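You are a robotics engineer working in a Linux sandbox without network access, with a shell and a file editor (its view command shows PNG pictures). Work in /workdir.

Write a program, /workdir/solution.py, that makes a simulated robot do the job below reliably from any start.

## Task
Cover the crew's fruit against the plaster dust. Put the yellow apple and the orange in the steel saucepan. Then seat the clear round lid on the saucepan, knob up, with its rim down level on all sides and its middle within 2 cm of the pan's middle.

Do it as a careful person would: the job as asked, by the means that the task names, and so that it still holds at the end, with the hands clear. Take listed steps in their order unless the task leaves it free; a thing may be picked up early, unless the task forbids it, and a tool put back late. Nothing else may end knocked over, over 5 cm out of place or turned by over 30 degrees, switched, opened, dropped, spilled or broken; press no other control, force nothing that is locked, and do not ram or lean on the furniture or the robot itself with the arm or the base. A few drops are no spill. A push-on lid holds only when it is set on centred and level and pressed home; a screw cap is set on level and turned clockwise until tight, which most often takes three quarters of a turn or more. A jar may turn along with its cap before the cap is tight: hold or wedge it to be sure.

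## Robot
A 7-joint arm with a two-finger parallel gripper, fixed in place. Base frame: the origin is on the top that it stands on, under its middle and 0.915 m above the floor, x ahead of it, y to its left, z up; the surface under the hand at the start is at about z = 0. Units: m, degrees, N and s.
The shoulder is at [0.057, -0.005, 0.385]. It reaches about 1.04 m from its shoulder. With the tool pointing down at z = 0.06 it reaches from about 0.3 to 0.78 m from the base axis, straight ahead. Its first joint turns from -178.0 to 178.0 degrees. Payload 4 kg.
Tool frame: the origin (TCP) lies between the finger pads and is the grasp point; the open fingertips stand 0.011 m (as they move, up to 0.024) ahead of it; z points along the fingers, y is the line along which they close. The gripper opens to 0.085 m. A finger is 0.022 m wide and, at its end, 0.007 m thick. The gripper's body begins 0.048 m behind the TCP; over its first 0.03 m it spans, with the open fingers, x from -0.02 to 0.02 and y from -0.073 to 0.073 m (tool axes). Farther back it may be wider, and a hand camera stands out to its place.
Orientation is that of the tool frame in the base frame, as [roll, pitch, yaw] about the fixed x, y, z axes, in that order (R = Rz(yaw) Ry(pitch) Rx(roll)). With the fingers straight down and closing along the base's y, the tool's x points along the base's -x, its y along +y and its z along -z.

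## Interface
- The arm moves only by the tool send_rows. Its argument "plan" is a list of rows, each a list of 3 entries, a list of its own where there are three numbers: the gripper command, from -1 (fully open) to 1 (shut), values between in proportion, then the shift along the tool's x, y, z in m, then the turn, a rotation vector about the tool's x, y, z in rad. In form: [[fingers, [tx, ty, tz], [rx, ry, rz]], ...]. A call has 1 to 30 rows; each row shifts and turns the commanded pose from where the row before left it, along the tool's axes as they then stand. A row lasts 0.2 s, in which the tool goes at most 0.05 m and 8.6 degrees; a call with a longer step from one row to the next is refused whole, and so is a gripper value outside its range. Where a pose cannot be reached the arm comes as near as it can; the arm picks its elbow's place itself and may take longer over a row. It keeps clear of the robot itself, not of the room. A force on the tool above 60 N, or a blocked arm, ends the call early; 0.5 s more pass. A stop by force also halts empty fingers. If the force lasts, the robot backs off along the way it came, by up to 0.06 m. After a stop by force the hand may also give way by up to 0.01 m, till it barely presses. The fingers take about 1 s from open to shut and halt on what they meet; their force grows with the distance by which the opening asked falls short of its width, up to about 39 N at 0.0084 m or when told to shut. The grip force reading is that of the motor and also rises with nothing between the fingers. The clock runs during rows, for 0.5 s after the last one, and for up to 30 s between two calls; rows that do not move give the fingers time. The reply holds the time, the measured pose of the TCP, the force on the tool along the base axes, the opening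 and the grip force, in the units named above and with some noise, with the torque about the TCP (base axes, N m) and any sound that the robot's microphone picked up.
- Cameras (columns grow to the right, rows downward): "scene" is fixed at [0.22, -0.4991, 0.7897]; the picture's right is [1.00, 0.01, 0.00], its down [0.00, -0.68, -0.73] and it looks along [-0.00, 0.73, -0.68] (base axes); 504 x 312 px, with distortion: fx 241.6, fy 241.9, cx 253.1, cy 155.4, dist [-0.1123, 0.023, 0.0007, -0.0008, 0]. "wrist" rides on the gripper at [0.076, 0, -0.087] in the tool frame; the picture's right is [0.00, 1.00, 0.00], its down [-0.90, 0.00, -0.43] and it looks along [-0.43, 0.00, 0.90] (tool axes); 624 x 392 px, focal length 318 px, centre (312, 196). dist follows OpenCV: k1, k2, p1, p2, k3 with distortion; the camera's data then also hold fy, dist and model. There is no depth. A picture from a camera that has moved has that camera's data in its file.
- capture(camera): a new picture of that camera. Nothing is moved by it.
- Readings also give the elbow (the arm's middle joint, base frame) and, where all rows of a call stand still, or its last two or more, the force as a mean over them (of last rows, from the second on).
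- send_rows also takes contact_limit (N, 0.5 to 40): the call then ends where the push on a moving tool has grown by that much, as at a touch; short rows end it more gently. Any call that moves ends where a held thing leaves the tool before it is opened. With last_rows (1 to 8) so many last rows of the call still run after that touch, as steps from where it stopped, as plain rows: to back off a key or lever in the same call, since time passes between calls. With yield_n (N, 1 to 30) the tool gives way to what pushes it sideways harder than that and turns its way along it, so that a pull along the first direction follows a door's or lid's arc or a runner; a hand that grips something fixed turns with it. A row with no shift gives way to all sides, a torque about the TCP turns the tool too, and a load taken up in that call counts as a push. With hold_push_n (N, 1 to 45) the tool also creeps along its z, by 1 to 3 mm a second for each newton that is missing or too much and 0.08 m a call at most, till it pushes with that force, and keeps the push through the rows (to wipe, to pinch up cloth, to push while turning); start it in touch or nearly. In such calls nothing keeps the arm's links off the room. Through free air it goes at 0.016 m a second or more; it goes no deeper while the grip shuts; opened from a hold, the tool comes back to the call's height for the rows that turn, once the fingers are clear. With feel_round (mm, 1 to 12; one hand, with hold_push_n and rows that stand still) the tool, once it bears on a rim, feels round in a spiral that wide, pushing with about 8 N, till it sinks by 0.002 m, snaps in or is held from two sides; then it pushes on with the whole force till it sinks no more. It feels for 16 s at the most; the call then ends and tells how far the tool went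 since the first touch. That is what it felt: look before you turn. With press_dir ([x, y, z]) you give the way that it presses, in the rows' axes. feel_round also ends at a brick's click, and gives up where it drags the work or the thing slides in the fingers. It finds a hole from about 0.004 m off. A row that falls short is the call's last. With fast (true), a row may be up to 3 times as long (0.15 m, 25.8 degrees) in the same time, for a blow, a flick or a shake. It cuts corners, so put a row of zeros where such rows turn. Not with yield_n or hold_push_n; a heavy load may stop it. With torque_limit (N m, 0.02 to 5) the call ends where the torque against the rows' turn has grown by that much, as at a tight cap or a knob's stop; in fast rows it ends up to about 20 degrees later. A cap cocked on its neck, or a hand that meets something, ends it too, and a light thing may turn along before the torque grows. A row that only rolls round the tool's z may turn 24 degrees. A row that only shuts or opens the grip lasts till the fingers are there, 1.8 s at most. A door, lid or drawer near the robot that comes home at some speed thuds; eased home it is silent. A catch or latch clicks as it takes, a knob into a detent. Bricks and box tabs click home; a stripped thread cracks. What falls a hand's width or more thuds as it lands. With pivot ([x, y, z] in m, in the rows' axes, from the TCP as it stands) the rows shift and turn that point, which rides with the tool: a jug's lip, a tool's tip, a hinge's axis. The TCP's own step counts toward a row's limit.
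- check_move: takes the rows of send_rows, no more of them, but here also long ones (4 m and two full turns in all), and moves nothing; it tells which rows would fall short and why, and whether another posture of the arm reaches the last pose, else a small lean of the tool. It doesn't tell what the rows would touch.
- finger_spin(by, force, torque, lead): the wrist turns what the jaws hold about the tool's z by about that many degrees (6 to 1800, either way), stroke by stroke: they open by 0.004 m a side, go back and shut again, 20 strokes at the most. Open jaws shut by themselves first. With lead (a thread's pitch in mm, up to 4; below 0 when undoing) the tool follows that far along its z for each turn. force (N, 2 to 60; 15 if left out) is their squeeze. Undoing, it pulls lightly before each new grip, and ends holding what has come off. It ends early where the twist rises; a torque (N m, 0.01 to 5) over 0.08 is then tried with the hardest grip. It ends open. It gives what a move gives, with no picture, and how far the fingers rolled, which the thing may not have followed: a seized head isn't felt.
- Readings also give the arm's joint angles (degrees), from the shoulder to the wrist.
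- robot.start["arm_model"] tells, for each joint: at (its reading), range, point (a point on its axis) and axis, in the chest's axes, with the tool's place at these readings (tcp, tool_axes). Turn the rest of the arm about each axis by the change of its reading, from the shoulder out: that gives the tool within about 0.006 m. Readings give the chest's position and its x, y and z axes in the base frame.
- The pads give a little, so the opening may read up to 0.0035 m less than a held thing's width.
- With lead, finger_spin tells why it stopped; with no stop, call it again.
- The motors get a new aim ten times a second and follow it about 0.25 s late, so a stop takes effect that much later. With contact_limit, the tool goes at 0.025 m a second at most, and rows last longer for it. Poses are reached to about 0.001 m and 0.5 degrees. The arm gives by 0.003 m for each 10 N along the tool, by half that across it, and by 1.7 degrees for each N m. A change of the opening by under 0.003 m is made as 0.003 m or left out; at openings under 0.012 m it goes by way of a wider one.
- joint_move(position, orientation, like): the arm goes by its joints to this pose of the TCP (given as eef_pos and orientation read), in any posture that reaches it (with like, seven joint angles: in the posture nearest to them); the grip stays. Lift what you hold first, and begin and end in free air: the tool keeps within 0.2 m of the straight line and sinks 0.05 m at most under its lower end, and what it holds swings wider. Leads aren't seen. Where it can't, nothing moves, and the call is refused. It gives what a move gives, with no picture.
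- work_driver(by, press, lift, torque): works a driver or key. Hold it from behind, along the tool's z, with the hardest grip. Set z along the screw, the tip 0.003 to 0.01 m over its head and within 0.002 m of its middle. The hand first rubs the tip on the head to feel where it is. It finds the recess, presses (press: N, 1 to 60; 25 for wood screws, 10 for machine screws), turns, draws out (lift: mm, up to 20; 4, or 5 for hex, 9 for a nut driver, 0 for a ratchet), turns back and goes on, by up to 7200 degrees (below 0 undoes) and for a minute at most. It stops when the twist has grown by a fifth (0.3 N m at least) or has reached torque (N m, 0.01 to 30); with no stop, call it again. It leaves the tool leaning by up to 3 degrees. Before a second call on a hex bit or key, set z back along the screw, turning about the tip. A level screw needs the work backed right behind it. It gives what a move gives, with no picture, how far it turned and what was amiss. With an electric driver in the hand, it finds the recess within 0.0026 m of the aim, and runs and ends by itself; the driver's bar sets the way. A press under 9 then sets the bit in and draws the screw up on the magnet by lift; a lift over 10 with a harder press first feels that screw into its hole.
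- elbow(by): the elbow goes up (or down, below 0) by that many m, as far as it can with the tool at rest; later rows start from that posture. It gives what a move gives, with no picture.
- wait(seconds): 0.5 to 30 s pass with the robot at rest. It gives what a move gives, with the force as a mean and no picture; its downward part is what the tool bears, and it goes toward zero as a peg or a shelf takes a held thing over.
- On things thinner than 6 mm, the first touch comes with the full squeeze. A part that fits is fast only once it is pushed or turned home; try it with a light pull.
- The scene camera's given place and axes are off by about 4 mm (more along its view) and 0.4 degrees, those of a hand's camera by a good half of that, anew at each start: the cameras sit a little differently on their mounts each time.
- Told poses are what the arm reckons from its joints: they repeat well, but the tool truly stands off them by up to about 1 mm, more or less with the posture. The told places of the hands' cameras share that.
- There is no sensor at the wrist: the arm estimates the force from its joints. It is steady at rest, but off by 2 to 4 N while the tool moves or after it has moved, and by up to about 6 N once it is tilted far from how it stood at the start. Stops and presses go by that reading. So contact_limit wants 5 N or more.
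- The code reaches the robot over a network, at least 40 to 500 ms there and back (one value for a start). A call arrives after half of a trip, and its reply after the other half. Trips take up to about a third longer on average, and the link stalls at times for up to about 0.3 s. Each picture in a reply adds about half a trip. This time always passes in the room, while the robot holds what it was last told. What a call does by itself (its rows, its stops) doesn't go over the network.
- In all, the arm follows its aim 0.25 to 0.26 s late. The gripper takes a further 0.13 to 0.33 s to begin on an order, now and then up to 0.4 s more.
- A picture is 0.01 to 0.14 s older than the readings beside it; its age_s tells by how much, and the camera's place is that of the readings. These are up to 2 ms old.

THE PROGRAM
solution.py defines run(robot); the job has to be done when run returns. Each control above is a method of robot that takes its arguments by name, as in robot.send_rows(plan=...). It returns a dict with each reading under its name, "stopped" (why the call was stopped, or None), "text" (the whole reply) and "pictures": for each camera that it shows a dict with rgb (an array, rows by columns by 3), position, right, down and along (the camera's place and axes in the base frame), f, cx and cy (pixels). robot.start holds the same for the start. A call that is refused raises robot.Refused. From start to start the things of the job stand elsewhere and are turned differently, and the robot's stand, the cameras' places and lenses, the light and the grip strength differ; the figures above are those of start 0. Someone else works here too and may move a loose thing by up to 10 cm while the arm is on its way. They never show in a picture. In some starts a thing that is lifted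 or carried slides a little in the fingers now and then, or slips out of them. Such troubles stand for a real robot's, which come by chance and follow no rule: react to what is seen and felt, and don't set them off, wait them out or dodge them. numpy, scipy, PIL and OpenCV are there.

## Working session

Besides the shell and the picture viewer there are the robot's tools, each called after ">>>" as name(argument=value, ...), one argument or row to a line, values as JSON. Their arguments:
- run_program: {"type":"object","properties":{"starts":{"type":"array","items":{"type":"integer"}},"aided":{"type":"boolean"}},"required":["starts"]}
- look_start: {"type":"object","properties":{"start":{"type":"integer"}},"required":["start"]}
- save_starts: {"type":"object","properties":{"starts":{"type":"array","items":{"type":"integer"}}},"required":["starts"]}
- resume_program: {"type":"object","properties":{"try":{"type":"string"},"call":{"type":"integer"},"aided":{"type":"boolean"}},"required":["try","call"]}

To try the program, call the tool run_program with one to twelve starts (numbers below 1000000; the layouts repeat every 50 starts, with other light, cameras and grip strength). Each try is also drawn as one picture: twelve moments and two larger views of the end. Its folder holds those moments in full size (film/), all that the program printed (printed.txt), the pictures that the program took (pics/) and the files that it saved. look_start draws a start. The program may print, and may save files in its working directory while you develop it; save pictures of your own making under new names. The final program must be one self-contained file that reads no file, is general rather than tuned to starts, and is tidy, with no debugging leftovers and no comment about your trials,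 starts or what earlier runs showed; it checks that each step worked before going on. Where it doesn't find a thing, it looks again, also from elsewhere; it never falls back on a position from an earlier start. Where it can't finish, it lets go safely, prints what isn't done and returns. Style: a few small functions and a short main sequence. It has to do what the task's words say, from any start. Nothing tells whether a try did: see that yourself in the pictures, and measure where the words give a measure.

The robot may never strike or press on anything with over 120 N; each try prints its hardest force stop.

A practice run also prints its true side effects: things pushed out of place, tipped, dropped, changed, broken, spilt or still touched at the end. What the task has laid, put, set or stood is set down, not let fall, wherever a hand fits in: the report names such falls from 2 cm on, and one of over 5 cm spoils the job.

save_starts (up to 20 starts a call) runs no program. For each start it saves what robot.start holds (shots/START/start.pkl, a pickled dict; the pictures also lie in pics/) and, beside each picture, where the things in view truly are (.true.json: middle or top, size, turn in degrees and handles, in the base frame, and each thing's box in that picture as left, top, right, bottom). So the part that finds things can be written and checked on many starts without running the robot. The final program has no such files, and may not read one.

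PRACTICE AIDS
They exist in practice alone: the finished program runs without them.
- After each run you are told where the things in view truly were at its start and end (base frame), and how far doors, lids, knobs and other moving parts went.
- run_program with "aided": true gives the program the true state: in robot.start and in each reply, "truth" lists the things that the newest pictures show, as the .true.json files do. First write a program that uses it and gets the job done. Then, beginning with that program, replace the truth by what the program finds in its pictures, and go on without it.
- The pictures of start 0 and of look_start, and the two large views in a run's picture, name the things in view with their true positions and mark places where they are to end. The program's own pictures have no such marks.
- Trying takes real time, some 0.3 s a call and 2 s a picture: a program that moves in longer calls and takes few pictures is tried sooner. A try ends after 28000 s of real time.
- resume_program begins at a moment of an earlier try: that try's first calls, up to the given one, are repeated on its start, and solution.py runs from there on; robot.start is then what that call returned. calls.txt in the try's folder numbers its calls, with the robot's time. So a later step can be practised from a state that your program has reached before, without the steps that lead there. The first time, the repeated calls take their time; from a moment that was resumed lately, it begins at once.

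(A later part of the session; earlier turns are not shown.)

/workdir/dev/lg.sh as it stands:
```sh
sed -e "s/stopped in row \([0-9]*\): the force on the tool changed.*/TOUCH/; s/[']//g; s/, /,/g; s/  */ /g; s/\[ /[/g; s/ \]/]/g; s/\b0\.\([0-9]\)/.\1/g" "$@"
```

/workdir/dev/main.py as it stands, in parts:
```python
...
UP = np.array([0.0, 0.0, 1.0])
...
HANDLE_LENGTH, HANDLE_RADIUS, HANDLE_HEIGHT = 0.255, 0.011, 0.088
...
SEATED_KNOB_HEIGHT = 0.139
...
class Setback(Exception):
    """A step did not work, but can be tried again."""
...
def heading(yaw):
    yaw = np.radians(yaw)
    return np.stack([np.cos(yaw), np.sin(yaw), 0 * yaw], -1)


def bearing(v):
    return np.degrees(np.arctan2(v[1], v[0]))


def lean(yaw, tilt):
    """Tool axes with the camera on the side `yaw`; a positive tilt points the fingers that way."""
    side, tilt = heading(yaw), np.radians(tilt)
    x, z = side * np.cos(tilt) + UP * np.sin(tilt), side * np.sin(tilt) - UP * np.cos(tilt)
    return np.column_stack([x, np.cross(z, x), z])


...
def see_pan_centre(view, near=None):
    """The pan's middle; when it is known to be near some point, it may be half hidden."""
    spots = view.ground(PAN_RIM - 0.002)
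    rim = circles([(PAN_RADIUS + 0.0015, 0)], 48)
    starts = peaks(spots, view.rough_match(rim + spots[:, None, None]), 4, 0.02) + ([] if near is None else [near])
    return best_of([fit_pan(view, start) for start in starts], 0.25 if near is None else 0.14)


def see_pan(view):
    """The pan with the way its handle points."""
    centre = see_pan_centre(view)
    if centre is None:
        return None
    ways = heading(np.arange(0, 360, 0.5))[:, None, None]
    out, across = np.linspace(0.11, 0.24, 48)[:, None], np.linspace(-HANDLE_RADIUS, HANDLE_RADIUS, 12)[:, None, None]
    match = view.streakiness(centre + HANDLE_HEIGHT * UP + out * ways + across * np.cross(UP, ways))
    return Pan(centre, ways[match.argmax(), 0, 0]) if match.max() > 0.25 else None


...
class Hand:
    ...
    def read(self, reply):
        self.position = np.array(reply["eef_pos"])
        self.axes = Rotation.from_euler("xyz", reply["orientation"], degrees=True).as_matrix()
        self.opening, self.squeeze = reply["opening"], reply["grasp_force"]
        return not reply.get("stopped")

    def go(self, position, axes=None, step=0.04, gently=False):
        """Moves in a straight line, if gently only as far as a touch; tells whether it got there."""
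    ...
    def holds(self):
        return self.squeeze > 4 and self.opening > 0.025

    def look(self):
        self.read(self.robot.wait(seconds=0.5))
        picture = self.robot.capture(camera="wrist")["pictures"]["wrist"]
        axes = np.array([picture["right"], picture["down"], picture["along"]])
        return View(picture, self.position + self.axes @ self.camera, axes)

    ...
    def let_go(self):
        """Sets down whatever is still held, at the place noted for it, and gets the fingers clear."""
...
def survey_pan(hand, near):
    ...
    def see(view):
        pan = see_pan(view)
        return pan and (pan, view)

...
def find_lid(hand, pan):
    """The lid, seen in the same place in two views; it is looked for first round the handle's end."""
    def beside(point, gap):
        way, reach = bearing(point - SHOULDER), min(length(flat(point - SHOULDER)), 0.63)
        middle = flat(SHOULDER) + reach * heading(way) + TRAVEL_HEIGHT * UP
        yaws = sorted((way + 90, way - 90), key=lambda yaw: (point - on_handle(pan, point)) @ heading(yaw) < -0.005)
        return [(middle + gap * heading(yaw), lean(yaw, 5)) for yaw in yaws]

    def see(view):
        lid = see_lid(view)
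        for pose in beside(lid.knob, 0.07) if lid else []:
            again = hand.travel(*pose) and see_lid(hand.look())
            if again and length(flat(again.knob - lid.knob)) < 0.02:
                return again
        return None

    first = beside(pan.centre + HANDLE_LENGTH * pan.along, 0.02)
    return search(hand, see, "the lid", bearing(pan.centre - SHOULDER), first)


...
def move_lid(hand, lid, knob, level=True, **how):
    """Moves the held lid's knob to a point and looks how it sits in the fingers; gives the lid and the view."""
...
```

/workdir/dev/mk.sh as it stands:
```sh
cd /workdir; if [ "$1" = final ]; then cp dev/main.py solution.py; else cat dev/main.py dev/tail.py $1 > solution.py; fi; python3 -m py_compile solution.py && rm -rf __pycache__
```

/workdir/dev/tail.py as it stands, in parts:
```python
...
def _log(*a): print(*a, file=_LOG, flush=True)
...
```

>>> run_program(
  starts=[2,7,12,16,3,6],
  aided=true,
)

```text
start 2: the program ran to its end; ended at 255 s after 155 calls; force stops 0; side effects: none; picture: runs/018_start2/film.png
truly, at the start (base frame, m): apple middle [0.956, -0.048, 0.033], turned 161.0 degrees; saucepan top [0.4, 0.0, 0.005], turned 0.0 degrees; orange middle [0.807, 0.096, 0.036], turned -176.0 degrees; saucepan lid middle [0.64, 0.02, 0.029], turned 180.0 degrees; cordless driver direction switch middle [0.388, -0.23, 0.222], slid to 0.0 (shut 0.0, open 0.012); cordless driver chuck middle [0.496, -0.23, 0.19], turned to -0.0 degrees (shut 0.0, open 360.0); cordless driver middle [0.409, -0.23, 0.131], turned -90.0 degrees; cordless drill direction switch middle [0.23, -0.188, 0.222], slid to 0.0 (shut 0.0, open 0.012); cordless drill middle [0.23, -0.209, 0.131], turned 180.0 degrees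; cordless drill chuck middle [0.23, -0.298, 0.19], turned to -0.0 degrees (shut 0.0, open 360.0); saucepan middle [0.483, 0.0, 0.049], turned 0.0 degrees; nine-volt battery middle [0.515, -0.15, 0.023], turned -90.0 degrees; nine-volt battery middle [0.515, -0.205, 0.023], turned -90.0 degrees; battery tester button middle [0.6, -0.16, 0.027], slid to -0.0 (shut 0.0, open 0.003); battery pack middle [0.414, -0.23, 0.023], turned -90.0 degrees; nine-volt battery middle [0.515, -0.26, 0.023], turned -90.0 degrees
truly, at the end (base frame, m): apple middle [0.397, -0.035, 0.038], turned 74.0 degrees; orange middle [0.4, 0.039, 0.041], turned -94.0 degrees; saucepan lid middle [0.401, 0.0, 0.115], turned -174.0 degrees; saucepan middle [0.483, 0.0, 0.049], turned 0.0 degrees; cordless driver direction switch middle [0.388, -0.23, 0.222], slid to 0.0 (shut 0.0, open 0.012); cordless drill direction switch middle [0.23, -0.188, 0.222], slid to 0.0 (shut 0.0, open 0.012); cordless driver middle [0.409, -0.23, 0.131], turned -90.0 degrees; cordless driver chuck middle [0.496, -0.23, 0.19], turned to -0.0 degrees (shut 0.0, open 360.0); cordless driver trigger middle [0.43, -0.23, 0.142], slid to -0.0 (shut 0.0, open 0.007); cordless drill middle [0.23, -0.209, 0.131], turned 180.0 degrees; nine-volt battery middle [0.515, -0.15, 0.023], turned -90.0 degrees; cordless drill chuck middle [0.23, -0.298, 0.19], turned to -0.0 degrees (shut 0.0, open 360.0); battery pack middle [0.414, -0.23, 0.023], turned -90.0 degrees; nine-volt battery middle [0.515, -0.205, 0.023], turned -90.0 degrees; battery tester button middle [0.6, -0.16, 0.027], slid to -0.0 (shut 0.0, open 0.003); battery pack middle [0.23, -0.214, 0.023], turned 180.0 degrees
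truly, parts that move: cordless driver direction switch slides from 0 (shut) to 12 (open) mm: 0 at the start, 0 to 0 on the way, 0 at the end; cordless driver chuck turns from 0 (shut) to 360 (open) degrees: -0 at the start, -0 to -0 on the way, -0 at the end; cordless drill direction switch slides from 0 (shut) to 12 (open) mm: 0 at the start, 0 to 0 on the way, 0 at the end; cordless drill chuck turns from 0 (shut) to 360 (open) degrees: -0 at the start, -0 to -0 on the way, -0 at the end; battery tester button slides from 0 (shut) to 3 (open) mm: -0 at the start, -0 to -0 on the way, -0 at the end; cordless driver trigger slides from 0 (shut) to 7 (open) mm: -0 at the start, -0 to -0 on the way, -0 at the end; monoxide alarm test button slides from 0 (shut) to 3 (open) mm: -0 at the start, -0 to -0 on the way, -0 at the end; smoke alarm test button slides from 0 (shut) to 3 (open) mm: -0 at the start, -0 to -0 on the way, -0 at the end
Setback: the knob slid in the fingers.
Done: the apple and the orange are in the saucepan, and the lid is seated on it.

start 7: the program ran to its end; ended at 356 s after 215 calls; force stops 0; side effects: none; picture: runs/018_start7/film.png
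truly, at the start (base frame, m): apple middle [0.947, 0.1, 0.033], turned -93.0 degrees; saucepan top [0.4, 0.0, 0.005], turned 0.0 degrees; orange middle [0.976, -0.04, 0.036], turned -159.0 degrees; saucepan lid middle [0.64, 0.02, 0.029], turned 180.0 degrees; cordless driver direction switch middle [0.388, -0.23, 0.222], slid to 0.0 (shut 0.0, open 0.012); cordless driver chuck middle [0.496, -0.23, 0.19], turned to -0.0 degrees (shut 0.0, open 360.0); cordless driver middle [0.409, -0.23, 0.131], turned -90.0 degrees; cordless driver trigger middle [0.43, -0.23, 0.142], slid to -0.0 (shut 0.0, open 0.007); cordless drill chuck middle [0.23, -0.298, 0.19], turned to -0.0 degrees (shut 0.0, open 360.0); cordless drill direction switch middle [0.23, -0.188, 0.222], slid to 0.0 (shut 0.0, open 0.012); cordless drill middle [0.23, -0.209, 0.131], turned 180.0 degrees; loose hinge screw middle [0.505, -0.375, 0.036], slid to 0.0002 (shut 0.0, open 0.014); battery pack middle [0.414, -0.23, 0.023], turned -90.0 degrees; nine-volt battery middle [0.515, -0.26, 0.023], turned -90.0 degrees; nine-volt battery middle [0.515, -0.205, 0.023], turned -90.0 degrees; spare cabinet door middle [0.38, -0.465, 0.013], turned 180.0 degrees
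truly, at the end (base frame, m): apple middle [0.398, 0.038, 0.038], turned -11.0 degrees; orange middle [0.404, -0.035, 0.041], turned 110.0 degrees; saucepan lid middle [0.4, 0.001, 0.115], turned -166.0 degrees; saucepan middle [0.483, 0.0, 0.049], turned 0.0 degrees; cordless driver direction switch middle [0.388, -0.23, 0.222], slid to 0.0 (shut 0.0, open 0.012); cordless drill direction switch middle [0.23, -0.188, 0.222], slid to 0.0 (shut 0.0, open 0.012); cordless driver middle [0.409, -0.23, 0.131], turned -90.0 degrees; cordless driver chuck middle [0.496, -0.23, 0.19], turned to -0.0 degrees (shut 0.0, open 360.0); cordless driver trigger middle [0.43, -0.23, 0.142], slid to -0.0 (shut 0.0, open 0.007); cordless drill middle [0.23, -0.209, 0.131], turned 180.0 degrees; nine-volt battery middle [0.515, -0.15, 0.023], turned -90.0 degrees; battery pack middle [0.414, -0.23, 0.023], turned -90.0 degrees; cordless drill chuck middle [0.23, -0.298, 0.19], turned to -0.0 degrees (shut 0.0, open 360.0); nine-volt battery middle [0.515, -0.205, 0.023], turned -90.0 degrees; battery tester button middle [0.6, -0.16, 0.027], slid to -0.0 (shut 0.0, open 0.003); battery pack middle [0.23, -0.214, 0.023], turned 180.0 degrees
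truly, parts that move: cordless driver direction switch slides from 0 (shut) to 12 (open) mm: 0 at the start, 0 to 0 on the way, 0 at the end; cordless driver chuck turns from 0 (shut) to 360 (open) degrees: -0 at the start, -0 to -0 on the way, -0 at the end; cordless driver trigger slides from 0 (shut) to 7 (open) mm: -0 at the start, -0 to -0 on the way, -0 at the end; cordless drill chuck turns from 0 (shut) to 360 (open) degrees: -0 at the start, -0 to -0 on the way, -0 at the end; cordless drill direction switch slides from 0 (shut) to 12 (open) mm: 0 at the start, 0 to 0 on the way, 0 at the end; loose hinge screw slides from 0 (shut) to 14 (open) mm: 0.2 at the start, 0.2 to 0.2 on the way, 0.2 at the end; battery tester button slides from 0 (shut) to 3 (open) mm: -0 at the start, -0 to -0 on the way, -0 at the end; monoxide alarm test button slides from 0 (shut) to 3 (open) mm: -0 at the start, -0 to -0 on the way, -0 at the end
Setback: the knob slid in the fingers.
Setback: the lid is not where it was.
Setback: the knob slid in the fingers.
Done: the apple and the orange are in the saucepan, and the lid is seated on it.

start 12: the program ran to its end; ended at 240 s after 125 calls; force stops 0; side effects: none; picture: runs/018_start12/film.png
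truly, at the start (base frame, m): apple middle [0.559, -0.586, 0.033], turned 19.0 degrees; saucepan top [0.283, -0.283, 0.005], turned -45.0 degrees; orange middle [0.655, -0.686, 0.036], turned -44.0 degrees; saucepan lid middle [0.467, -0.438, 0.029], turned 135.0 degrees; cordless driver direction switch middle [0.112, -0.437, 0.222], slid to 0.0 (shut 0.0, open 0.012); cordless driver chuck middle [0.188, -0.514, 0.19], turned to -0.0 degrees (shut 0.0, open 360.0); cordless driver middle [0.127, -0.452, 0.131], turned -135.0 degrees; cordless drill direction switch middle [0.03, -0.296, 0.222], slid to 0.0 (shut 0.0, open 0.012); cordless drill middle [0.015, -0.31, 0.131], turned 135.0 degrees; cordless drill chuck middle [-0.048, -0.373, 0.19], turned to -0.0 degrees (shut 0.0, open 360.0); cordless drill trigger middle [0.0, -0.325, 0.142], slid to -0.0 (shut 0.0, open 0.007); nine-volt battery middle [0.258, -0.47, 0.023], turned -135.0 degrees; battery pack middle [0.13, -0.455, 0.023], turned -135.0 degrees; nine-volt battery middle [0.219, -0.509, 0.023], turned -135.0 degrees; saucepan middle [0.342, -0.342, 0.049], turned -45.0 degrees; nine-volt battery middle [0.18, -0.548, 0.023], turned -135.0 degrees
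truly, at the end (base frame, m): apple middle [0.313, -0.257, 0.038], turned 106.0 degrees; orange middle [0.256, -0.302, 0.041], turned -136.0 degrees; saucepan lid middle [0.282, -0.283, 0.115], turned 150.0 degrees; saucepan middle [0.342, -0.342, 0.049], turned -45.0 degrees; cordless driver direction switch middle [0.112, -0.437, 0.222], slid to 0.0 (shut 0.0, open 0.012); cordless drill direction switch middle [0.03, -0.296, 0.222], slid to 0.0 (shut 0.0, open 0.012); cordless driver middle [0.127, -0.452, 0.131], turned -135.0 degrees; cordless driver chuck middle [0.188, -0.514, 0.19], turned to -0.0 degrees (shut 0.0, open 360.0); cordless driver trigger middle [0.141, -0.467, 0.142], slid to -0.0 (shut 0.0, open 0.007); cordless drill middle [0.015, -0.31, 0.131], turned 135.0 degrees; cordless drill trigger middle [0.0, -0.325, 0.142], slid to -0.0 (shut 0.0, open 0.007); nine-volt battery middle [0.258, -0.47, 0.023], turned -135.0 degrees; battery pack middle [0.13, -0.455, 0.023], turned -135.0 degrees; nine-volt battery middle [0.219, -0.509, 0.023], turned -135.0 degrees; cordless drill chuck middle [-0.048, -0.373, 0.19], turned to -0.0 degrees (shut 0.0, open 360.0); battery tester button middle [0.311, -0.537, 0.027], slid to -0.0 (shut 0.0, open 0.003)
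truly, parts that move: cordless driver direction switch slides from 0 (shut) to 12 (open) mm: 0 at the start, 0 to 0 on the way, 0 at the end; cordless driver chuck turns from 0 (shut) to 360 (open) degrees: -0 at the start, -0 to -0 on the way, -0 at the end; cordless drill direction switch slides from 0 (shut) to 12 (open) mm: 0 at the start, 0 to 0 on the way, 0 at the end; cordless drill chuck turns from 0 (shut) to 360 (open) degrees: -0 at the start, -0 to -0 on the way, -0 at the end; cordless drill trigger slides from 0 (shut) to 7 (open) mm: -0 at the start, -0 to -0 on the way, -0 at the end; battery tester button slides from 0 (shut) to 3 (open) mm: -0 at the start, -0 to -0 on the way, -0 at the end; monoxide alarm test button slides from 0 (shut) to 3 (open) mm: -0 at the start, -0 to -0 on the way, -0 at the end; smoke alarm test button slides from 0 (shut) to 3 (open) mm: -0 at the start, -0 to -0 on the way, -0 at the end
Done: the apple and the orange are in the saucepan, and the lid is seated on it.

start 16: the program ran to its end; ended at 341 s after 188 calls; force stops 0; side effects: none; picture: runs/018_start16/film.png
truly, at the start (base frame, m): apple middle [0.848, 0.067, 0.033], turned -4.0 degrees; saucepan top [0.4, 0.0, 0.005], turned 0.0 degrees; orange middle [0.987, -0.033, 0.036], turned -87.0 degrees; saucepan lid middle [0.64, 0.02, 0.029], turned 180.0 degrees; cordless driver direction switch middle [0.388, -0.23, 0.222], slid to 0.0 (shut 0.0, open 0.012); cordless driver chuck middle [0.496, -0.23, 0.19], turned to -0.0 degrees (shut 0.0, open 360.0); cordless driver middle [0.409, -0.23, 0.131], turned -90.0 degrees; cordless driver trigger middle [0.43, -0.23, 0.142], slid to -0.0 (shut 0.0, open 0.007); cordless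 drill middle [0.23, -0.209, 0.131], turned 180.0 degrees; battery pack middle [0.414, -0.23, 0.023], turned -90.0 degrees; nine-volt battery middle [0.515, -0.26, 0.023], turned -90.0 degrees; loose hinge screw middle [0.505, -0.375, 0.036], slid to 0.0002 (shut 0.0, open 0.014); nine-volt battery middle [0.515, -0.205, 0.023], turned -90.0 degrees; nine-volt battery middle [0.515, -0.15, 0.023], turned -90.0 degrees; battery tester button middle [0.6, -0.16, 0.027], slid to -0.0 (shut 0.0, open 0.003); battery tester middle [0.6, -0.2, 0.014], turned 180.0 degrees
truly, at the end (base frame, m): 
truly, parts that move: cordless driver direction switch slides from 0 (shut) to 12 (open) mm: 0 at the start, 0 to 0 on the way, 0 at the end; cordless driver chuck turns from 0 (shut) to 360 (open) degrees: -0 at the start, -0 to -0 on the way, -0 at the end; cordless driver trigger slides from 0 (shut) to 7 (open) mm: -0 at the start, -0 to -0 on the way, -0 at the end; loose hinge screw slides from 0 (shut) to 14 (open) mm: 0.2 at the start, 0.2 to 0.2 on the way, 0.2 at the end; battery tester button slides from 0 (shut) to 3 (open) mm: -0 at the start, -0 to -0 on the way, -0 at the end; monoxide alarm test button slides from 0 (shut) to 3 (open) mm: -0 at the start, -0 to -0 on the way, -0 at the end; smoke alarm test button slides from 0 (shut) to 3 (open) mm: -0 at the start, -0 to -0 on the way, -0 at the end; work light head turns from 0 (shut) to 60 (open) degrees: 0 at the start, 0 to 0 on the way, 0 at the end
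Setback: the lid is not level.
Not done: the lid is not seated on the saucepan (the saucepan is nowhere to be seen).

start 3: the program ran to its end; ended at 181 s after 119 calls; force stops 0; side effects: none; picture: runs/018_start3/film.png
truly, at the start (base frame, m): apple middle [0.791, 0.072, 0.033], turned 99.0 degrees; saucepan top [0.4, 0.0, 0.005], turned 0.0 degrees; orange middle [0.871, -0.057, 0.036], turned 99.0 degrees; saucepan lid middle [0.64, 0.02, 0.029], turned 180.0 degrees; cordless driver chuck middle [0.496, -0.23, 0.19], turned to -0.0 degrees (shut 0.0, open 360.0); saucepan middle [0.483, 0.0, 0.049], turned 0.0 degrees; cordless driver direction switch middle [0.388, -0.23, 0.222], slid to 0.0 (shut 0.0, open 0.012); cordless driver middle [0.409, -0.23, 0.131], turned -90.0 degrees; nine-volt battery middle [0.515, -0.15, 0.023], turned -90.0 degrees; battery tester button middle [0.6, -0.16, 0.027], slid to -0.0 (shut 0.0, open 0.003); nine-volt battery middle [0.515, -0.205, 0.023], turned -90.0 degrees; battery tester middle [0.6, -0.2, 0.014], turned 180.0 degrees; monoxide alarm test button middle [0.74, -0.182, 0.039], slid to -0.0 (shut 0.0, open 0.003)
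truly, at the end (base frame, m): apple middle [0.401, 0.041, 0.038], turned -177.0 degrees; orange middle [0.394, -0.038, 0.041], turned 7.0 degrees; saucepan lid middle [0.4, 0.0, 0.115], turned -179.0 degrees; saucepan middle [0.483, 0.0, 0.049], turned 0.0 degrees; cordless driver direction switch middle [0.388, -0.23, 0.222], slid to 0.0 (shut 0.0, open 0.012); cordless drill direction switch middle [0.23, -0.188, 0.222], slid to 0.0 (shut 0.0, open 0.012); cordless driver middle [0.409, -0.23, 0.131], turned -90.0 degrees; cordless driver chuck middle [0.496, -0.23, 0.19], turned to -0.0 degrees (shut 0.0, open 360.0); cordless driver trigger middle [0.43, -0.23, 0.142], slid to -0.0 (shut 0.0, open 0.007); cordless drill middle [0.23, -0.209, 0.131], turned 180.0 degrees; nine-volt battery middle [0.515, -0.15, 0.023], turned -90.0 degrees; battery pack middle [0.414, -0.23, 0.023], turned -90.0 degrees; nine-volt battery middle [0.515, -0.205, 0.023], turned -90.0 degrees; battery tester button middle [0.6, -0.16, 0.027], slid to -0.0 (shut 0.0, open 0.003); battery pack middle [0.23, -0.214, 0.023], turned 180.0 degrees; nine-volt battery middle [0.515, -0.26, 0.023], turned -90.0 degrees
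truly, parts that move: cordless driver chuck turns from 0 (shut) to 360 (open) degrees: -0 at the start, -0 to -0 on the way, -0 at the end; cordless driver direction switch slides from 0 (shut) to 12 (open) mm: 0 at the start, 0 to 0 on the way, 0 at the end; battery tester button slides from 0 (shut) to 3 (open) mm: -0 at the start, -0 to -0 on the way, -0 at the end; monoxide alarm test button slides from 0 (shut) to 3 (open) mm: -0 at the start, -0 to -0 on the way, -0 at the end; cordless driver trigger slides from 0 (shut) to 7 (open) mm: -0 at the start, -0 to -0 on the way, -0 at the end; smoke alarm test button slides from 0 (shut) to 3 (open) mm: -0 at the start, -0 to -0 on the way, -0 at the end; work light head turns from 0 (shut) to 60 (open) degrees: 0 at the start, 0 to 0 on the way, 0 at the end; loose hinge screw slides from 0 (shut) to 14 (open) mm: 0.2 at the start, 0.2 to 0.2 on the way, 0.2 at the end
Done: the apple and the orange are in the saucepan, and the lid is seated on it.

start 6: the program ran to its end; ended at 198 s after 119 calls; force stops 0; side effects: none; picture: runs/018_start6/film.png
truly, at the start (base frame, m): apple middle [0.93, -0.021, 0.033], turned 64.0 degrees; saucepan top [0.4, 0.0, 0.005], turned 0.0 degrees; orange middle [0.79, 0.088, 0.036], turned -166.0 degrees; saucepan lid middle [0.64, 0.02, 0.029], turned 180.0 degrees; saucepan middle [0.483, 0.0, 0.049], turned 0.0 degrees
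truly, at the end (base frame, m): apple middle [0.402, -0.031, 0.038], turned -27.0 degrees; orange middle [0.396, 0.043, 0.041], turned -74.0 degrees; saucepan lid middle [0.399, 0.0, 0.115], turned -178.0 degrees; saucepan middle [0.483, 0.0, 0.049], turned 0.0 degrees; cordless driver direction switch middle [0.388, -0.23, 0.222], slid to 0.0 (shut 0.0, open 0.012); cordless drill direction switch middle [0.23, -0.188, 0.222], slid to 0.0 (shut 0.0, open 0.012); cordless driver middle [0.409, -0.23, 0.131], turned -90.0 degrees; cordless driver chuck middle [0.496, -0.23, 0.19], turned to -0.0 degrees (shut 0.0, open 360.0); cordless driver trigger middle [0.43, -0.23, 0.142], slid to -0.0 (shut 0.0, open 0.007); cordless drill middle [0.23, -0.209, 0.131], turned 180.0 degrees; nine-volt battery middle [0.515, -0.15, 0.023], turned -90.0 degrees; battery pack middle [0.414, -0.23, 0.023], turned -90.0 degrees; nine-volt battery middle [0.515, -0.205, 0.023], turned -90.0 degrees; battery tester button middle [0.6, -0.16, 0.027], slid to -0.0 (shut 0.0, open 0.003); battery pack middle [0.23, -0.214, 0.023], turned 180.0 degrees; nine-volt battery middle [0.515, -0.26, 0.023], turned -90.0 degrees
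truly, parts that move: cordless driver chuck turns from 0 (shut) to 360 (open) degrees: -0 at the start, -0 to -0 on the way, -0 at the end; cordless driver direction switch slides from 0 (shut) to 12 (open) mm: 0 at the start, 0 to 0 on the way, 0 at the end; cordless drill direction switch slides from 0 (shut) to 12 (open) mm: 0 at the start, 0 to 0 on the way, 0 at the end; battery tester button slides from 0 (shut) to 3 (open) mm: -0 at the start, -0 to -0 on the way, -0 at the end; cordless driver trigger slides from 0 (shut) to 7 (open) mm: -0 at the start, -0 to -0 on the way, -0 at the end; monoxide alarm test button slides from 0 (shut) to 3 (open) mm: -0 at the start, -0 to -0 on the way, -0 at the end; smoke alarm test button slides from 0 (shut) to 3 (open) mm: -0 at the start, -0 to -0 on the way, -0 at the end; work light head turns from 0 (shut) to 60 (open) degrees: 0 at the start, 0 to 0 on the way, 0 at the end
Done: the apple and the orange are in the saucepan, and the lid is seated on it.
```

```bash
cd /workdir; bash dev/lg.sh runs/018_start16/log.txt | grep -v " wait " | sed -e 's/ple\[.*nge[^ ]* //' | sed -n '/take_lid>open_to/,$p' | cut -c1-145 | sed -n '10,62p'
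```

```text
 = follow_lid Lid c=[.6397 .02 .0287] tilt .2 [.24]
91 take_lid>open_to send [.6392,.0224,.0584] F [-2.0,-.8,1.3] o .0409 21.3 [28 67 24 72 7 51 71] t 162.8 
93 lift_lid>move_lid>go send [.6398,.0252,.0635] F [-.4,-.7,-3.1] o .0409 21.5 [28 66 24 72 7 52 71] t 164.8 
 cap 22 lid[.64,.022,.035]
 = follow_lid Lid c=[.6396 .0225 .0349] tilt .3 [.24]
96 lift_lid>move_lid>go send [.7638,.0366,.07] F [-.6,.3,-3.3] o .0409 21.6 [20 78 21 37 8 67 83] t 168.7 
 cap 23 lid[.764,.035,.041]
 = follow_lid Lid c=[.7643 .0346 .0406] tilt .2 [.18]
99 lift_lid>move_lid>go send [.7649,.0019,.1805] F [-.1,.2,-2.1] o .0409 21.5 [18 68 21 39 9 73 89] t 172.4 
 cap 24 lid[.766,.0,.152]
 = follow_lid Lid c=[.7652 -.0003 .1513] tilt .4 [.17]
102 centre_lid>hover>carry_over>move_lid>go send [.3992,.0028,.1806] F [1.1,.6,-2.5] o .0409 21.5 [50 35 34 127 19 29 65] t 177.3 
 cap 25 lid[.4,.0,.151]
 = follow_lid Lid c=[.3995 .0004 .1508] tilt .4 [.2]
 = see_pan_centre [.3995 -.0018 0.] [.23,.23,.15,.15,.11]
105 centre_lid>move_lid>go send [.3995,.0004,.163] F [-1.8,-.9,-2.9] o .0409 21.0 [49 38 34 127 19 26 64] t 180.3 
 cap 26 lid[.4,-.002,.134]
 = follow_lid Lid c=[.3999 -.0016 .1334] tilt .5 [.2]
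108 seat_lid>move_lid>go send [.3997,.0011,.1459] F [-1.3,.3,-2.5] o .0409 21.7 [48 40 33 128 18 23 63] t 183.9 TOUCH
 cap 27 lid[.4,-.002,.117]
 = follow_lid Lid c=[.4001 -.0016 .1169] tilt .1 [.2]
111 seat_lid>move_lid>go send [.3992,.0007,.1449] F [-.6,2.3,2.3] o .0409 20.9 [48 40 33 128 19 23 63] t 186.4 
 cap 28 lid[.4,-.002,.116]
 = follow_lid Lid c=[.3994 -.0018 .1153] tilt .4 [.2]
114 seat_lid>withdraw>open_to send [.3992,.0006,.1451] F [-.6,-.4,.4] o .064 .1 [48 40 33 128 19 23 63] t 190.0 
116 seat_lid>withdraw>go send [.3883,.0503,.24] F [-.2,-.5,-.2] o .064 .1 [57 26 32 121 19 45 61] t 193.0 
117 seat_lid>withdraw>open_to send [.3887,.0506,.2399] F [.0,-.6,.3] o .0847 .1 [57 26 32 121 19 45 61] t 194.3 
 cap 29 lid[.4,-.002,.116]
 = follow_lid Lid c=[.3996 -.0021 .1165] tilt 1.7 [.37]
SETBACK the lid is not level
121 attempt>let_go>open_to send [.3887,.0506,.2399] F [-.1,-.6,.3] o .0847 .0 [57 26 32 121 19 45 61] t 198.0 
123 survey_pan>search>travel>rise>go send [.3877,.051,.3004] F [.4,-.5,.3] o .0847 .1 [60 19 35 116 20 57 64] t 200.4 
124 survey_pan>search>travel join [.3998,-.0321,.2998] F [-.5,-.2,.4] o .0847 .1 [-36 20 -13 111 -21 62 125] t 205.5 
 cap 30 lid[.4,-.002,.116]
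 = see_pan_centre None [.22,.22,.22,.09]
 = see_pan None
127 survey_pan>search>travel join [.4001,.0285,.2998] F [-.9,-.8,1.8] o .0847 .0 [34 19 12 112 22 62 -125] t 220.6 
 cap 31 lid[.4,-.002,.116]
 = see_pan_centre None [.21,.21,.21,.1]
 = see_pan None
130 survey_pan>search>travel join [.5007,-.0025,.3991] F [-.5,-.1,.1] o .0847 .0 [-2 3 -2 111 0 41 0] t 229.4 
 cap 32 lid[.4,-.002,.116]
 = see_pan_centre None [.25,.23,.1,.09]
 = see_pan None
133 survey_pan>search>travel join [.6594,-.003,.3605] F [-.4,.0,.1] o .0847 .0 [10 20 14 108 -27 12 25] t 234.1 
 cap 33 lid[.4,-.002,.116]
 = see_pan_centre None [.15,.15,.15,.15]
 = see_pan None
136 survey_pan>search>travel join [.4667,-.1668,.3997] F [.8,-.2,.1] o .0847 .0 [-34 3 -12 110 1 42 -1] t 238.8 
 cap 34 lid[.4,-.002,.116]
 = see_pan_centre [.3986 .0053 0.] [.26,.26,.26,.22]
 = see_pan Pan [.3986 .0053 0.] -3.0
139 survey_pan>search>travel join [.3992,-.0244,.3002] F [-1.0,-2.3,.7] o .0847 .1 [-33 19 -11 111 -22 62 126] t 247.7 
```

View /workdir/runs/018_start16/film.png

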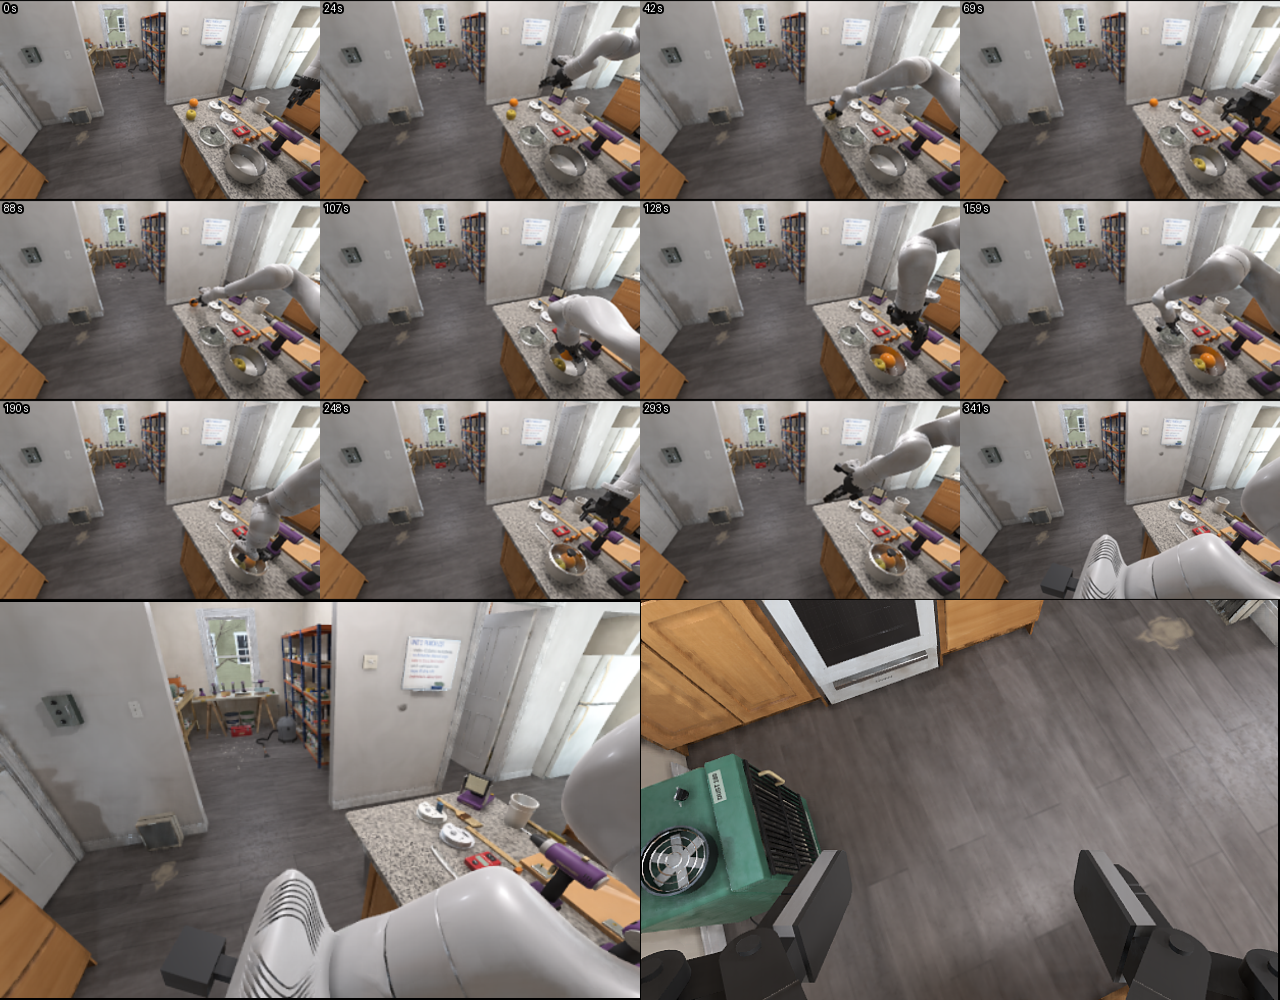

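```bash
cd /workdir && cat dev/ds.py dev/cm.py; python3 dev/cm.py dev/v.png 2 runs/018_start16/cap29.pkl runs/018_start16/cap30.pkl runs/018_start3/cap29.pkl runs/017_start31/cap29.pkl
```

```text
import pickle,glob,re,numpy as np,sys
from main import *
def load(pattern):
    out=[]
    for d in sorted(glob.glob('../runs/'+pattern)):
        for f in sorted(glob.glob(d+'/cap*.pkl'),key=lambda f:int(re.findall(r'cap(\d+)',f)[0])):
            x=pickle.load(open(f,'rb'))
            if 'cam' not in x: continue
            T={}
            for t in x['truth']:
                if t['name']=='saucepan' and 'top' in t: T['pan']=np.array(t['top'][:2]+[0.])
                elif 'centre' in t: T[t['name']]=t
            if 'pan' not in T and 'saucepan' in T:
                t=T['saucepan']; a=np.radians(t['yaw']); T['pan']=np.array([t['centre'][0]-.083*np.cos(a),t['centre'][1]-.083*np.sin(a),0])
            x['T']=T; x['f']=f[8:-4]; x['p']=np.array(x['r']['eef_pos']); out.append(x)
    return out
def view(x):
    c=x['c']; R=Rotation.from_euler('xyz',x['r']['orientation'],degrees=True).as_matrix()
    return View(c,x['p']+R@x['cam'],np.array([c['right'],c['down'],c['along']]))
import sys,cv2,numpy as np,pickle,os
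out=sys.argv[1]; cols=int(sys.argv[2]); ims=[]
for f in sys.argv[3:]:
    x=pickle.load(open(f,'rb')); c=x['c'] if 'c' in x else x['pictures']['wrist']
    im=cv2.resize(np.ascontiguousarray(c['rgb'][...,::-1]),(624,392)); cv2.putText(im,f.split('/')[-2][-8:]+'/'+os.path.basename(f)[:-4],(5,20),0,0.6,(0,255,0),2); ims.append(im)
while len(ims)%cols: ims.append(np.zeros_like(ims[0]))
cv2.imwrite(out,np.vstack([np.hstack(ims[i:i+cols]) for i in range(0,len(ims),cols)]))
```

View /workdir/dev/v.png

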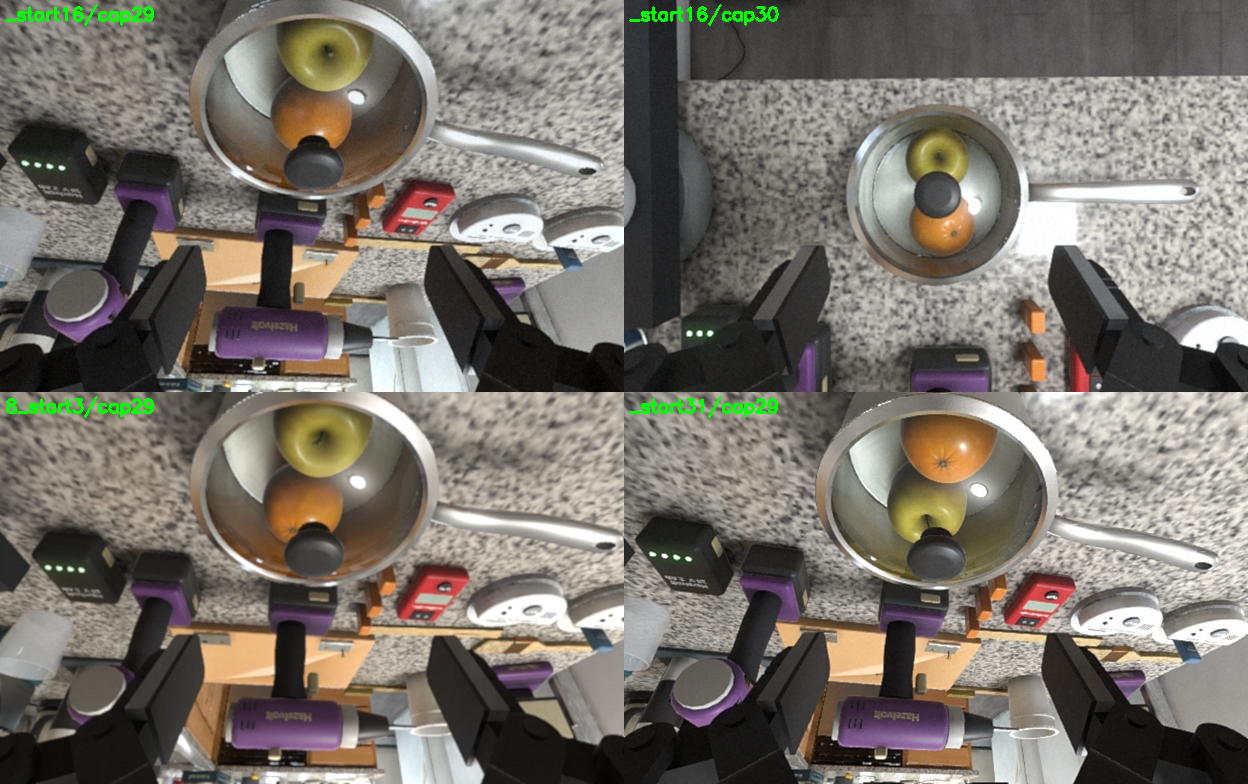

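```bash
cd /workdir && cp dev/main.py dev/main_v3.py && python3 - <<'E'
import re
s=open('dev/main.py').read()
s=s.replace('''def see_pan(view):
    """The pan with the way its handle points."""
    centre = see_pan_centre(view)
''','''def see_pan(view, near=None):
    """The pan with the way its handle points."""
    centre = see_pan_centre(view, near)
''')
s=s.replace('''        pan = see_pan(view)
        return pan and (pan, view)''','''        pan = see_pan(view, near)
        return pan and (pan, view)''')
s=s.replace('''    first = beside(pan.centre + HANDLE_LENGTH * pan.along, 0.02)
''','''    first = beside(pan.centre + HANDLE_LENGTH * pan.along, 0.02)[:1] + beside(pan.centre, 0.07)[:1]
''')
s=s.replace('it is looked for first round the handle\'s end.','it is looked for first round the handle\'s end and the pan.')
open('dev/main.py','w').write(s)
E
cat > dev/x_off.py <<'E'
_offs = []
_seat = seat_lid
def seat_lid(hand, pan, lid):
    if not _offs:
        rng = np.random.default_rng(int(abs(hand.camera[0]) * 1e7))
        _offs.extend([None] + [r * heading(rng.uniform(0, 360)) for r in (0.022, 0.011, 0.007, 0.0045)])
    off = _offs.pop() if len(_offs) > 1 else None
    if off is None: return _seat(hand, pan, lid)
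    _log('INJECT', off)
    pan = pan._replace(centre=pan.centre + off)
    lid, _ = move_lid(hand, lid, pan.centre + (SEATED_KNOB_HEIGHT + 0.018) * UP)
    try: _seat(hand, pan, lid)
    except Setback as s:
        if hand.holds(): hand.let_go()
    k = pan.centre + SEATED_KNOB_HEIGHT * UP
    y = bearing(hand.axes[:, 0])
    for yaw, tilt, gap in ((y, -15, 0.10), (y, -35, 0.09)):
        a = lean(yaw, tilt); hand.go(k - gap * a[:, 2] + 0.035 * a[:, 0], a); _log('EXTRA'); hand.look()
    raise Setback('injected')
E
bash dev/mk.sh dev/x_off.py
```

```text
(no output)
```

>>> run_program(
  starts=[16,33,34],
  aided=true,
)

```text
start 16: the program ran to its end; ended at 366 s after 200 calls; force stops 0; side effects: none; picture: runs/019_start16/film.png
truly, at the start (base frame, m): apple middle [0.848, 0.067, 0.033], turned -4.0 degrees; saucepan top [0.4, 0.0, 0.005], turned 0.0 degrees; orange middle [0.987, -0.033, 0.036], turned -87.0 degrees; saucepan lid middle [0.64, 0.02, 0.029], turned 180.0 degrees; cordless driver direction switch middle [0.388, -0.23, 0.222], slid to 0.0 (shut 0.0, open 0.012); cordless driver chuck middle [0.496, -0.23, 0.19], turned to -0.0 degrees (shut 0.0, open 360.0); cordless driver middle [0.409, -0.23, 0.131], turned -90.0 degrees; cordless driver trigger middle [0.43, -0.23, 0.142], slid to -0.0 (shut 0.0, open 0.007); cordless drill middle [0.23, -0.209, 0.131], turned 180.0 degrees; battery pack middle [0.414, -0.23, 0.023], turned -90.0 degrees; nine-volt battery middle [0.515, -0.26, 0.023], turned -90.0 degrees; loose hinge screw middle [0.505, -0.375, 0.036], slid to 0.0002 (shut 0.0, open 0.014); nine-volt battery middle [0.515, -0.205, 0.023], turned -90.0 degrees; nine-volt battery middle [0.515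, -0.15, 0.023], turned -90.0 degrees; battery tester button middle [0.6, -0.16, 0.027], slid to -0.0 (shut 0.0, open 0.003); battery tester middle [0.6, -0.2, 0.014], turned 180.0 degrees
truly, at the end (base frame, m): 
truly, parts that move: cordless driver direction switch slides from 0 (shut) to 12 (open) mm: 0 at the start, 0 to 0 on the way, 0 at the end; cordless driver chuck turns from 0 (shut) to 360 (open) degrees: -0 at the start, -0 to -0 on the way, -0 at the end; cordless driver trigger slides from 0 (shut) to 7 (open) mm: -0 at the start, -0 to -0 on the way, -0 at the end; loose hinge screw slides from 0 (shut) to 14 (open) mm: 0.2 at the start, 0.2 to 0.2 on the way, 0.2 at the end; battery tester button slides from 0 (shut) to 3 (open) mm: -0 at the start, -0 to -0 on the way, -0 at the end; monoxide alarm test button slides from 0 (shut) to 3 (open) mm: -0 at the start, -0 to -0 on the way, -0 at the end; smoke alarm test button slides from 0 (shut) to 3 (open) mm: -0 at the start, -0 to -0 on the way, -0 at the end; work light head turns from 0 (shut) to 60 (open) degrees: 0 at the start, 0 to 0 on the way, 0 at the end
Setback: injected.
Not done: the lid is not seated on the saucepan (the lid is nowhere to be seen).

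start 33: the program ran to its end; ended at 365 s after 189 calls; force stops 0; side effects: none; picture: runs/019_start33/film.png
truly, at the start (base frame, m): apple middle [0.992, 0.063, 0.033], turned 80.0 degrees; saucepan top [0.4, 0.0, 0.005], turned 0.0 degrees; orange middle [0.885, -0.003, 0.036], turned -169.0 degrees; saucepan lid middle [0.64, 0.02, 0.029], turned -180.0 degrees; saucepan middle [0.483, 0.0, 0.049], turned 0.0 degrees
truly, at the end (base frame, m): apple middle [0.395, -0.03, 0.038], turned -13.0 degrees; orange middle [0.399, 0.044, 0.041], turned -77.0 degrees; saucepan lid middle [0.399, 0.002, 0.116], turned -175.0 degrees
truly, parts that move: cordless driver chuck turns from 0 (shut) to 360 (open) degrees: -0 at the start, -0 to -0 on the way, -0 at the end; cordless driver direction switch slides from 0 (shut) to 12 (open) mm: 0 at the start, 0 to 0 on the way, 0 at the end; cordless drill direction switch slides from 0 (shut) to 12 (open) mm: 0 at the start, 0 to 0 on the way, 0 at the end; battery tester button slides from 0 (shut) to 3 (open) mm: -0 at the start, -0 to -0 on the way, -0 at the end; cordless driver trigger slides from 0 (shut) to 7 (open) mm: -0 at the start, -0 to -0 on the way, -0 at the end; monoxide alarm test button slides from 0 (shut) to 3 (open) mm: -0 at the start, -0 to -0 on the way, -0 at the end; smoke alarm test button slides from 0 (shut) to 3 (open) mm: -0 at the start, -0 to -0 on the way, -0 at the end; cordless drill trigger slides from 0 (shut) to 7 (open) mm: -0 at the start, -0 to -0 on the way, -0 at the end
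Setback: injected.
Not done: the lid is not seated on the saucepan (the lid is nowhere to be seen).

start 34: the program ran to its end; ended at 341 s after 189 calls; force stops 0; side effects: none; picture: runs/019_start34/film.png
truly, at the start (base frame, m): apple middle [0.861, 0.064, 0.033], turned -151.0 degrees; saucepan top [0.4, 0.0, 0.005], turned 0.0 degrees; orange middle [0.906, -0.075, 0.036], turned 113.0 degrees; saucepan lid middle [0.64, 0.02, 0.029], turned -180.0 degrees; saucepan middle [0.483, 0.0, 0.049], turned 0.0 degrees
truly, at the end (base frame, m): apple middle [0.399, 0.038, 0.038], turned -65.0 degrees; orange middle [0.401, -0.035, 0.041], turned 33.0 degrees; saucepan lid middle [0.4, -0.005, 0.119], turned -175.0 degrees
truly, parts that move: cordless driver chuck turns from 0 (shut) to 360 (open) degrees: -0 at the start, -0 to -0 on the way, -0 at the end; cordless driver direction switch slides from 0 (shut) to 12 (open) mm: 0 at the start, 0 to 0 on the way, 0 at the end; cordless drill direction switch slides from 0 (shut) to 12 (open) mm: 0 at the start, 0 to 0 on the way, 0 at the end; battery tester button slides from 0 (shut) to 3 (open) mm: -0 at the start, -0 to -0 on the way, -0 at the end; cordless driver trigger slides from 0 (shut) to 7 (open) mm: -0 at the start, -0 to -0 on the way, -0 at the end; cordless drill chuck turns from 0 (shut) to 360 (open) degrees: -0 at the start, -0 to -0 on the way, -0 at the end; monoxide alarm test button slides from 0 (shut) to 3 (open) mm: -0 at the start, -0 to -0 on the way, -0 at the end; smoke alarm test button slides from 0 (shut) to 3 (open) mm: -0 at the start, -0 to -0 on the way, -0 at the end
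Setback: injected.
Not done: the lid is not seated on the saucepan (the lid is nowhere to be seen).
```

```bash
cd /workdir && for s in 34 33; do bash dev/lg.sh runs/019_start$s/log.txt | grep -v " wait " | sed -e 's/ple\[.*nge[^ ]* //' | sed -n '/INJECT/,$p' | grep -E "cap|=|SETB|INJ|EXTRA|travel join" | cut -c1-100 | sed -n '3,36p'; done; python3 dev/cm.py dev/v.png 2 runs/019_start34/cap3{2,5,6,7}.pkl
```

```text
 = follow_lid Lid c=[.3981 -.005 .1329] tilt .3 [.2]
 cap 28 lid[.399,-.005,.122]1
 = follow_lid Lid c=[.3982 -.0051 .1215] tilt 1.9 [.21]
 cap 29 lid[.399,-.005,.119]3
 = follow_lid Lid c=[.3988 -.0048 .1184] tilt 3.2 [.22]
 cap 30 lid[.4,-.005,.119]3
 = follow_lid Lid c=[.3995 -.0048 .1189] tilt 2.9 [.39]
SETBACK the lid is not level
EXTRA
 cap 31 lid[.4,-.005,.119]3
EXTRA
 cap 32 lid[.4,-.005,.119]3
131 survey_pan>search>travel join [.4003,-.031,.2997] F [-1.2,.0,.1] o .0853 .0 [-35 20 -12 111 -21 
 cap 33 lid[.4,-.005,.119]3
 = see_pan_centre [.4032 -.0046 0.] [.25,.23,.23,.12,.09]
 = see_pan Pan [.4032 -.0046 0.] 1.0
 = see_fruit ([.4003 .0369 .04],[.4018 -.0357 .04])
134 find_lid>search>travel join [.6583,.02,.2996] F [-1.5,.2,1.7] o .0853 .0 [-3 45 -5 60 -1 76 90] 
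 cap 34 lid[.4,-.005,.119]3
 = see_lid None [.15,.08,.06]
 = see_lid None [.15,.13,.1]
137 find_lid>search>travel join [.4037,.0654,.3002] F [-.5,.5,.1] o .0853 .1 [-8 14 -17 113 -1 53 81
 cap 35 lid[.4,-.005,.119]3
 = see_lid None [.13,.08,.06]
 = see_lid None [.17,.17,.15]
140 find_lid>search>travel join [.4999,-.0058,.4] F [1.3,-.7,.6] o .0853 .0 [-6 3 -5 110 1 42 -1] t 
 cap 36 lid[.4,-.005,.119]3
 = see_lid None [.2,.08,.07]
 = see_lid Lid c=[.4014 -.0038 .1199] tilt 2.5 [.42,.13,.11]
143 find_lid>search>see>travel join [.4022,.0669,.2999] F [.3,-1.5,-.5] o .0853 .0 [-10 14 -19 114 -
 cap 37 lid[.4,-.005,.119]3
 = see_lid None [.13,.08,.06]
 = see_lid None [.17,.13,.12]
146 find_lid>search>see>travel join [.4009,-.0729,.2997] F [-.1,.4,-.3] o .0853 .1 [-23 14 -18 114 1
 = follow_lid Lid c=[.3985 .0026 .1329] tilt .7 [.21]
 cap 28 lid[.398,.002,.119]
 = follow_lid Lid c=[.3986 .0027 .1181] tilt .6 [.22]
 cap 29 lid[.399,.002,.116]
 = follow_lid Lid c=[.3993 .0027 .1156] tilt .5 [.22]
 cap 30 lid[.399,.002,.116]
 = follow_lid Lid c=[.3994 .0031 .1164] tilt .2 [.39]
EXTRA
 cap 31 lid[.399,.002,.116]
EXTRA
 cap 32 lid[.399,.002,.116]
131 survey_pan>search>travel join [.4006,-.0302,.2999] F [.4,.1,2.1] o .0852 .0 [-33 19 -10 111 -22 
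 cap 33 lid[.399,.002,.116]
 = see_pan_centre [.4009 .0004 0.] [.21,.21,.21,.11,.1]
 = see_pan Pan [.4009 .0004 0.] .0
 = see_fruit ([.4008 .0594 .04],[.3976 -.0297 .04])
134 find_lid>search>travel join [.6563,.0206,.2998] F [-1.1,-1.6,1.4] o .0852 .1 [-4 44 -7 60 0 75 8
 cap 34 lid[.399,.002,.116]
 = see_lid None [.13,.09,.07]
 = see_lid None [.16,.13,.09]
137 find_lid>search>travel join [.4,.0705,.3001] F [.3,-.7,.9] o .0852 .0 [-8 13 -17 114 -2 52 82] t
 cap 35 lid[.399,.002,.116]
 = see_lid None [.13,.09,.06]
 = see_lid None [.17,.17,.12]
140 find_lid>search>travel join [.5002,.0005,.4005] F [.0,-1.0,1.8] o .0852 .1 [-9 3 -10 110 1 42 -1
 cap 36 lid[.399,.002,.116]
 = see_lid None [.19,.08,.08]
 = see_lid Lid c=[.4007 .0015 .1181] tilt .7 [.45,.14,.09]
143 find_lid>search>see>travel join [.4005,.0719,.2993] F [.6,-.8,2.0] o .0852 .1 [-9 14 -20 114 0 5
 cap 37 lid[.399,.002,.116]
 = see_lid None [.12,.1,.07]
 = see_lid None [.17,.17,.11]
146 find_lid>search>see>travel join [.4011,-.0683,.2999] F [1.3,-1.8,-.1] o .0852 .1 [-23 14 -20 114
 cap 38 lid[.399,.002,.116]
```

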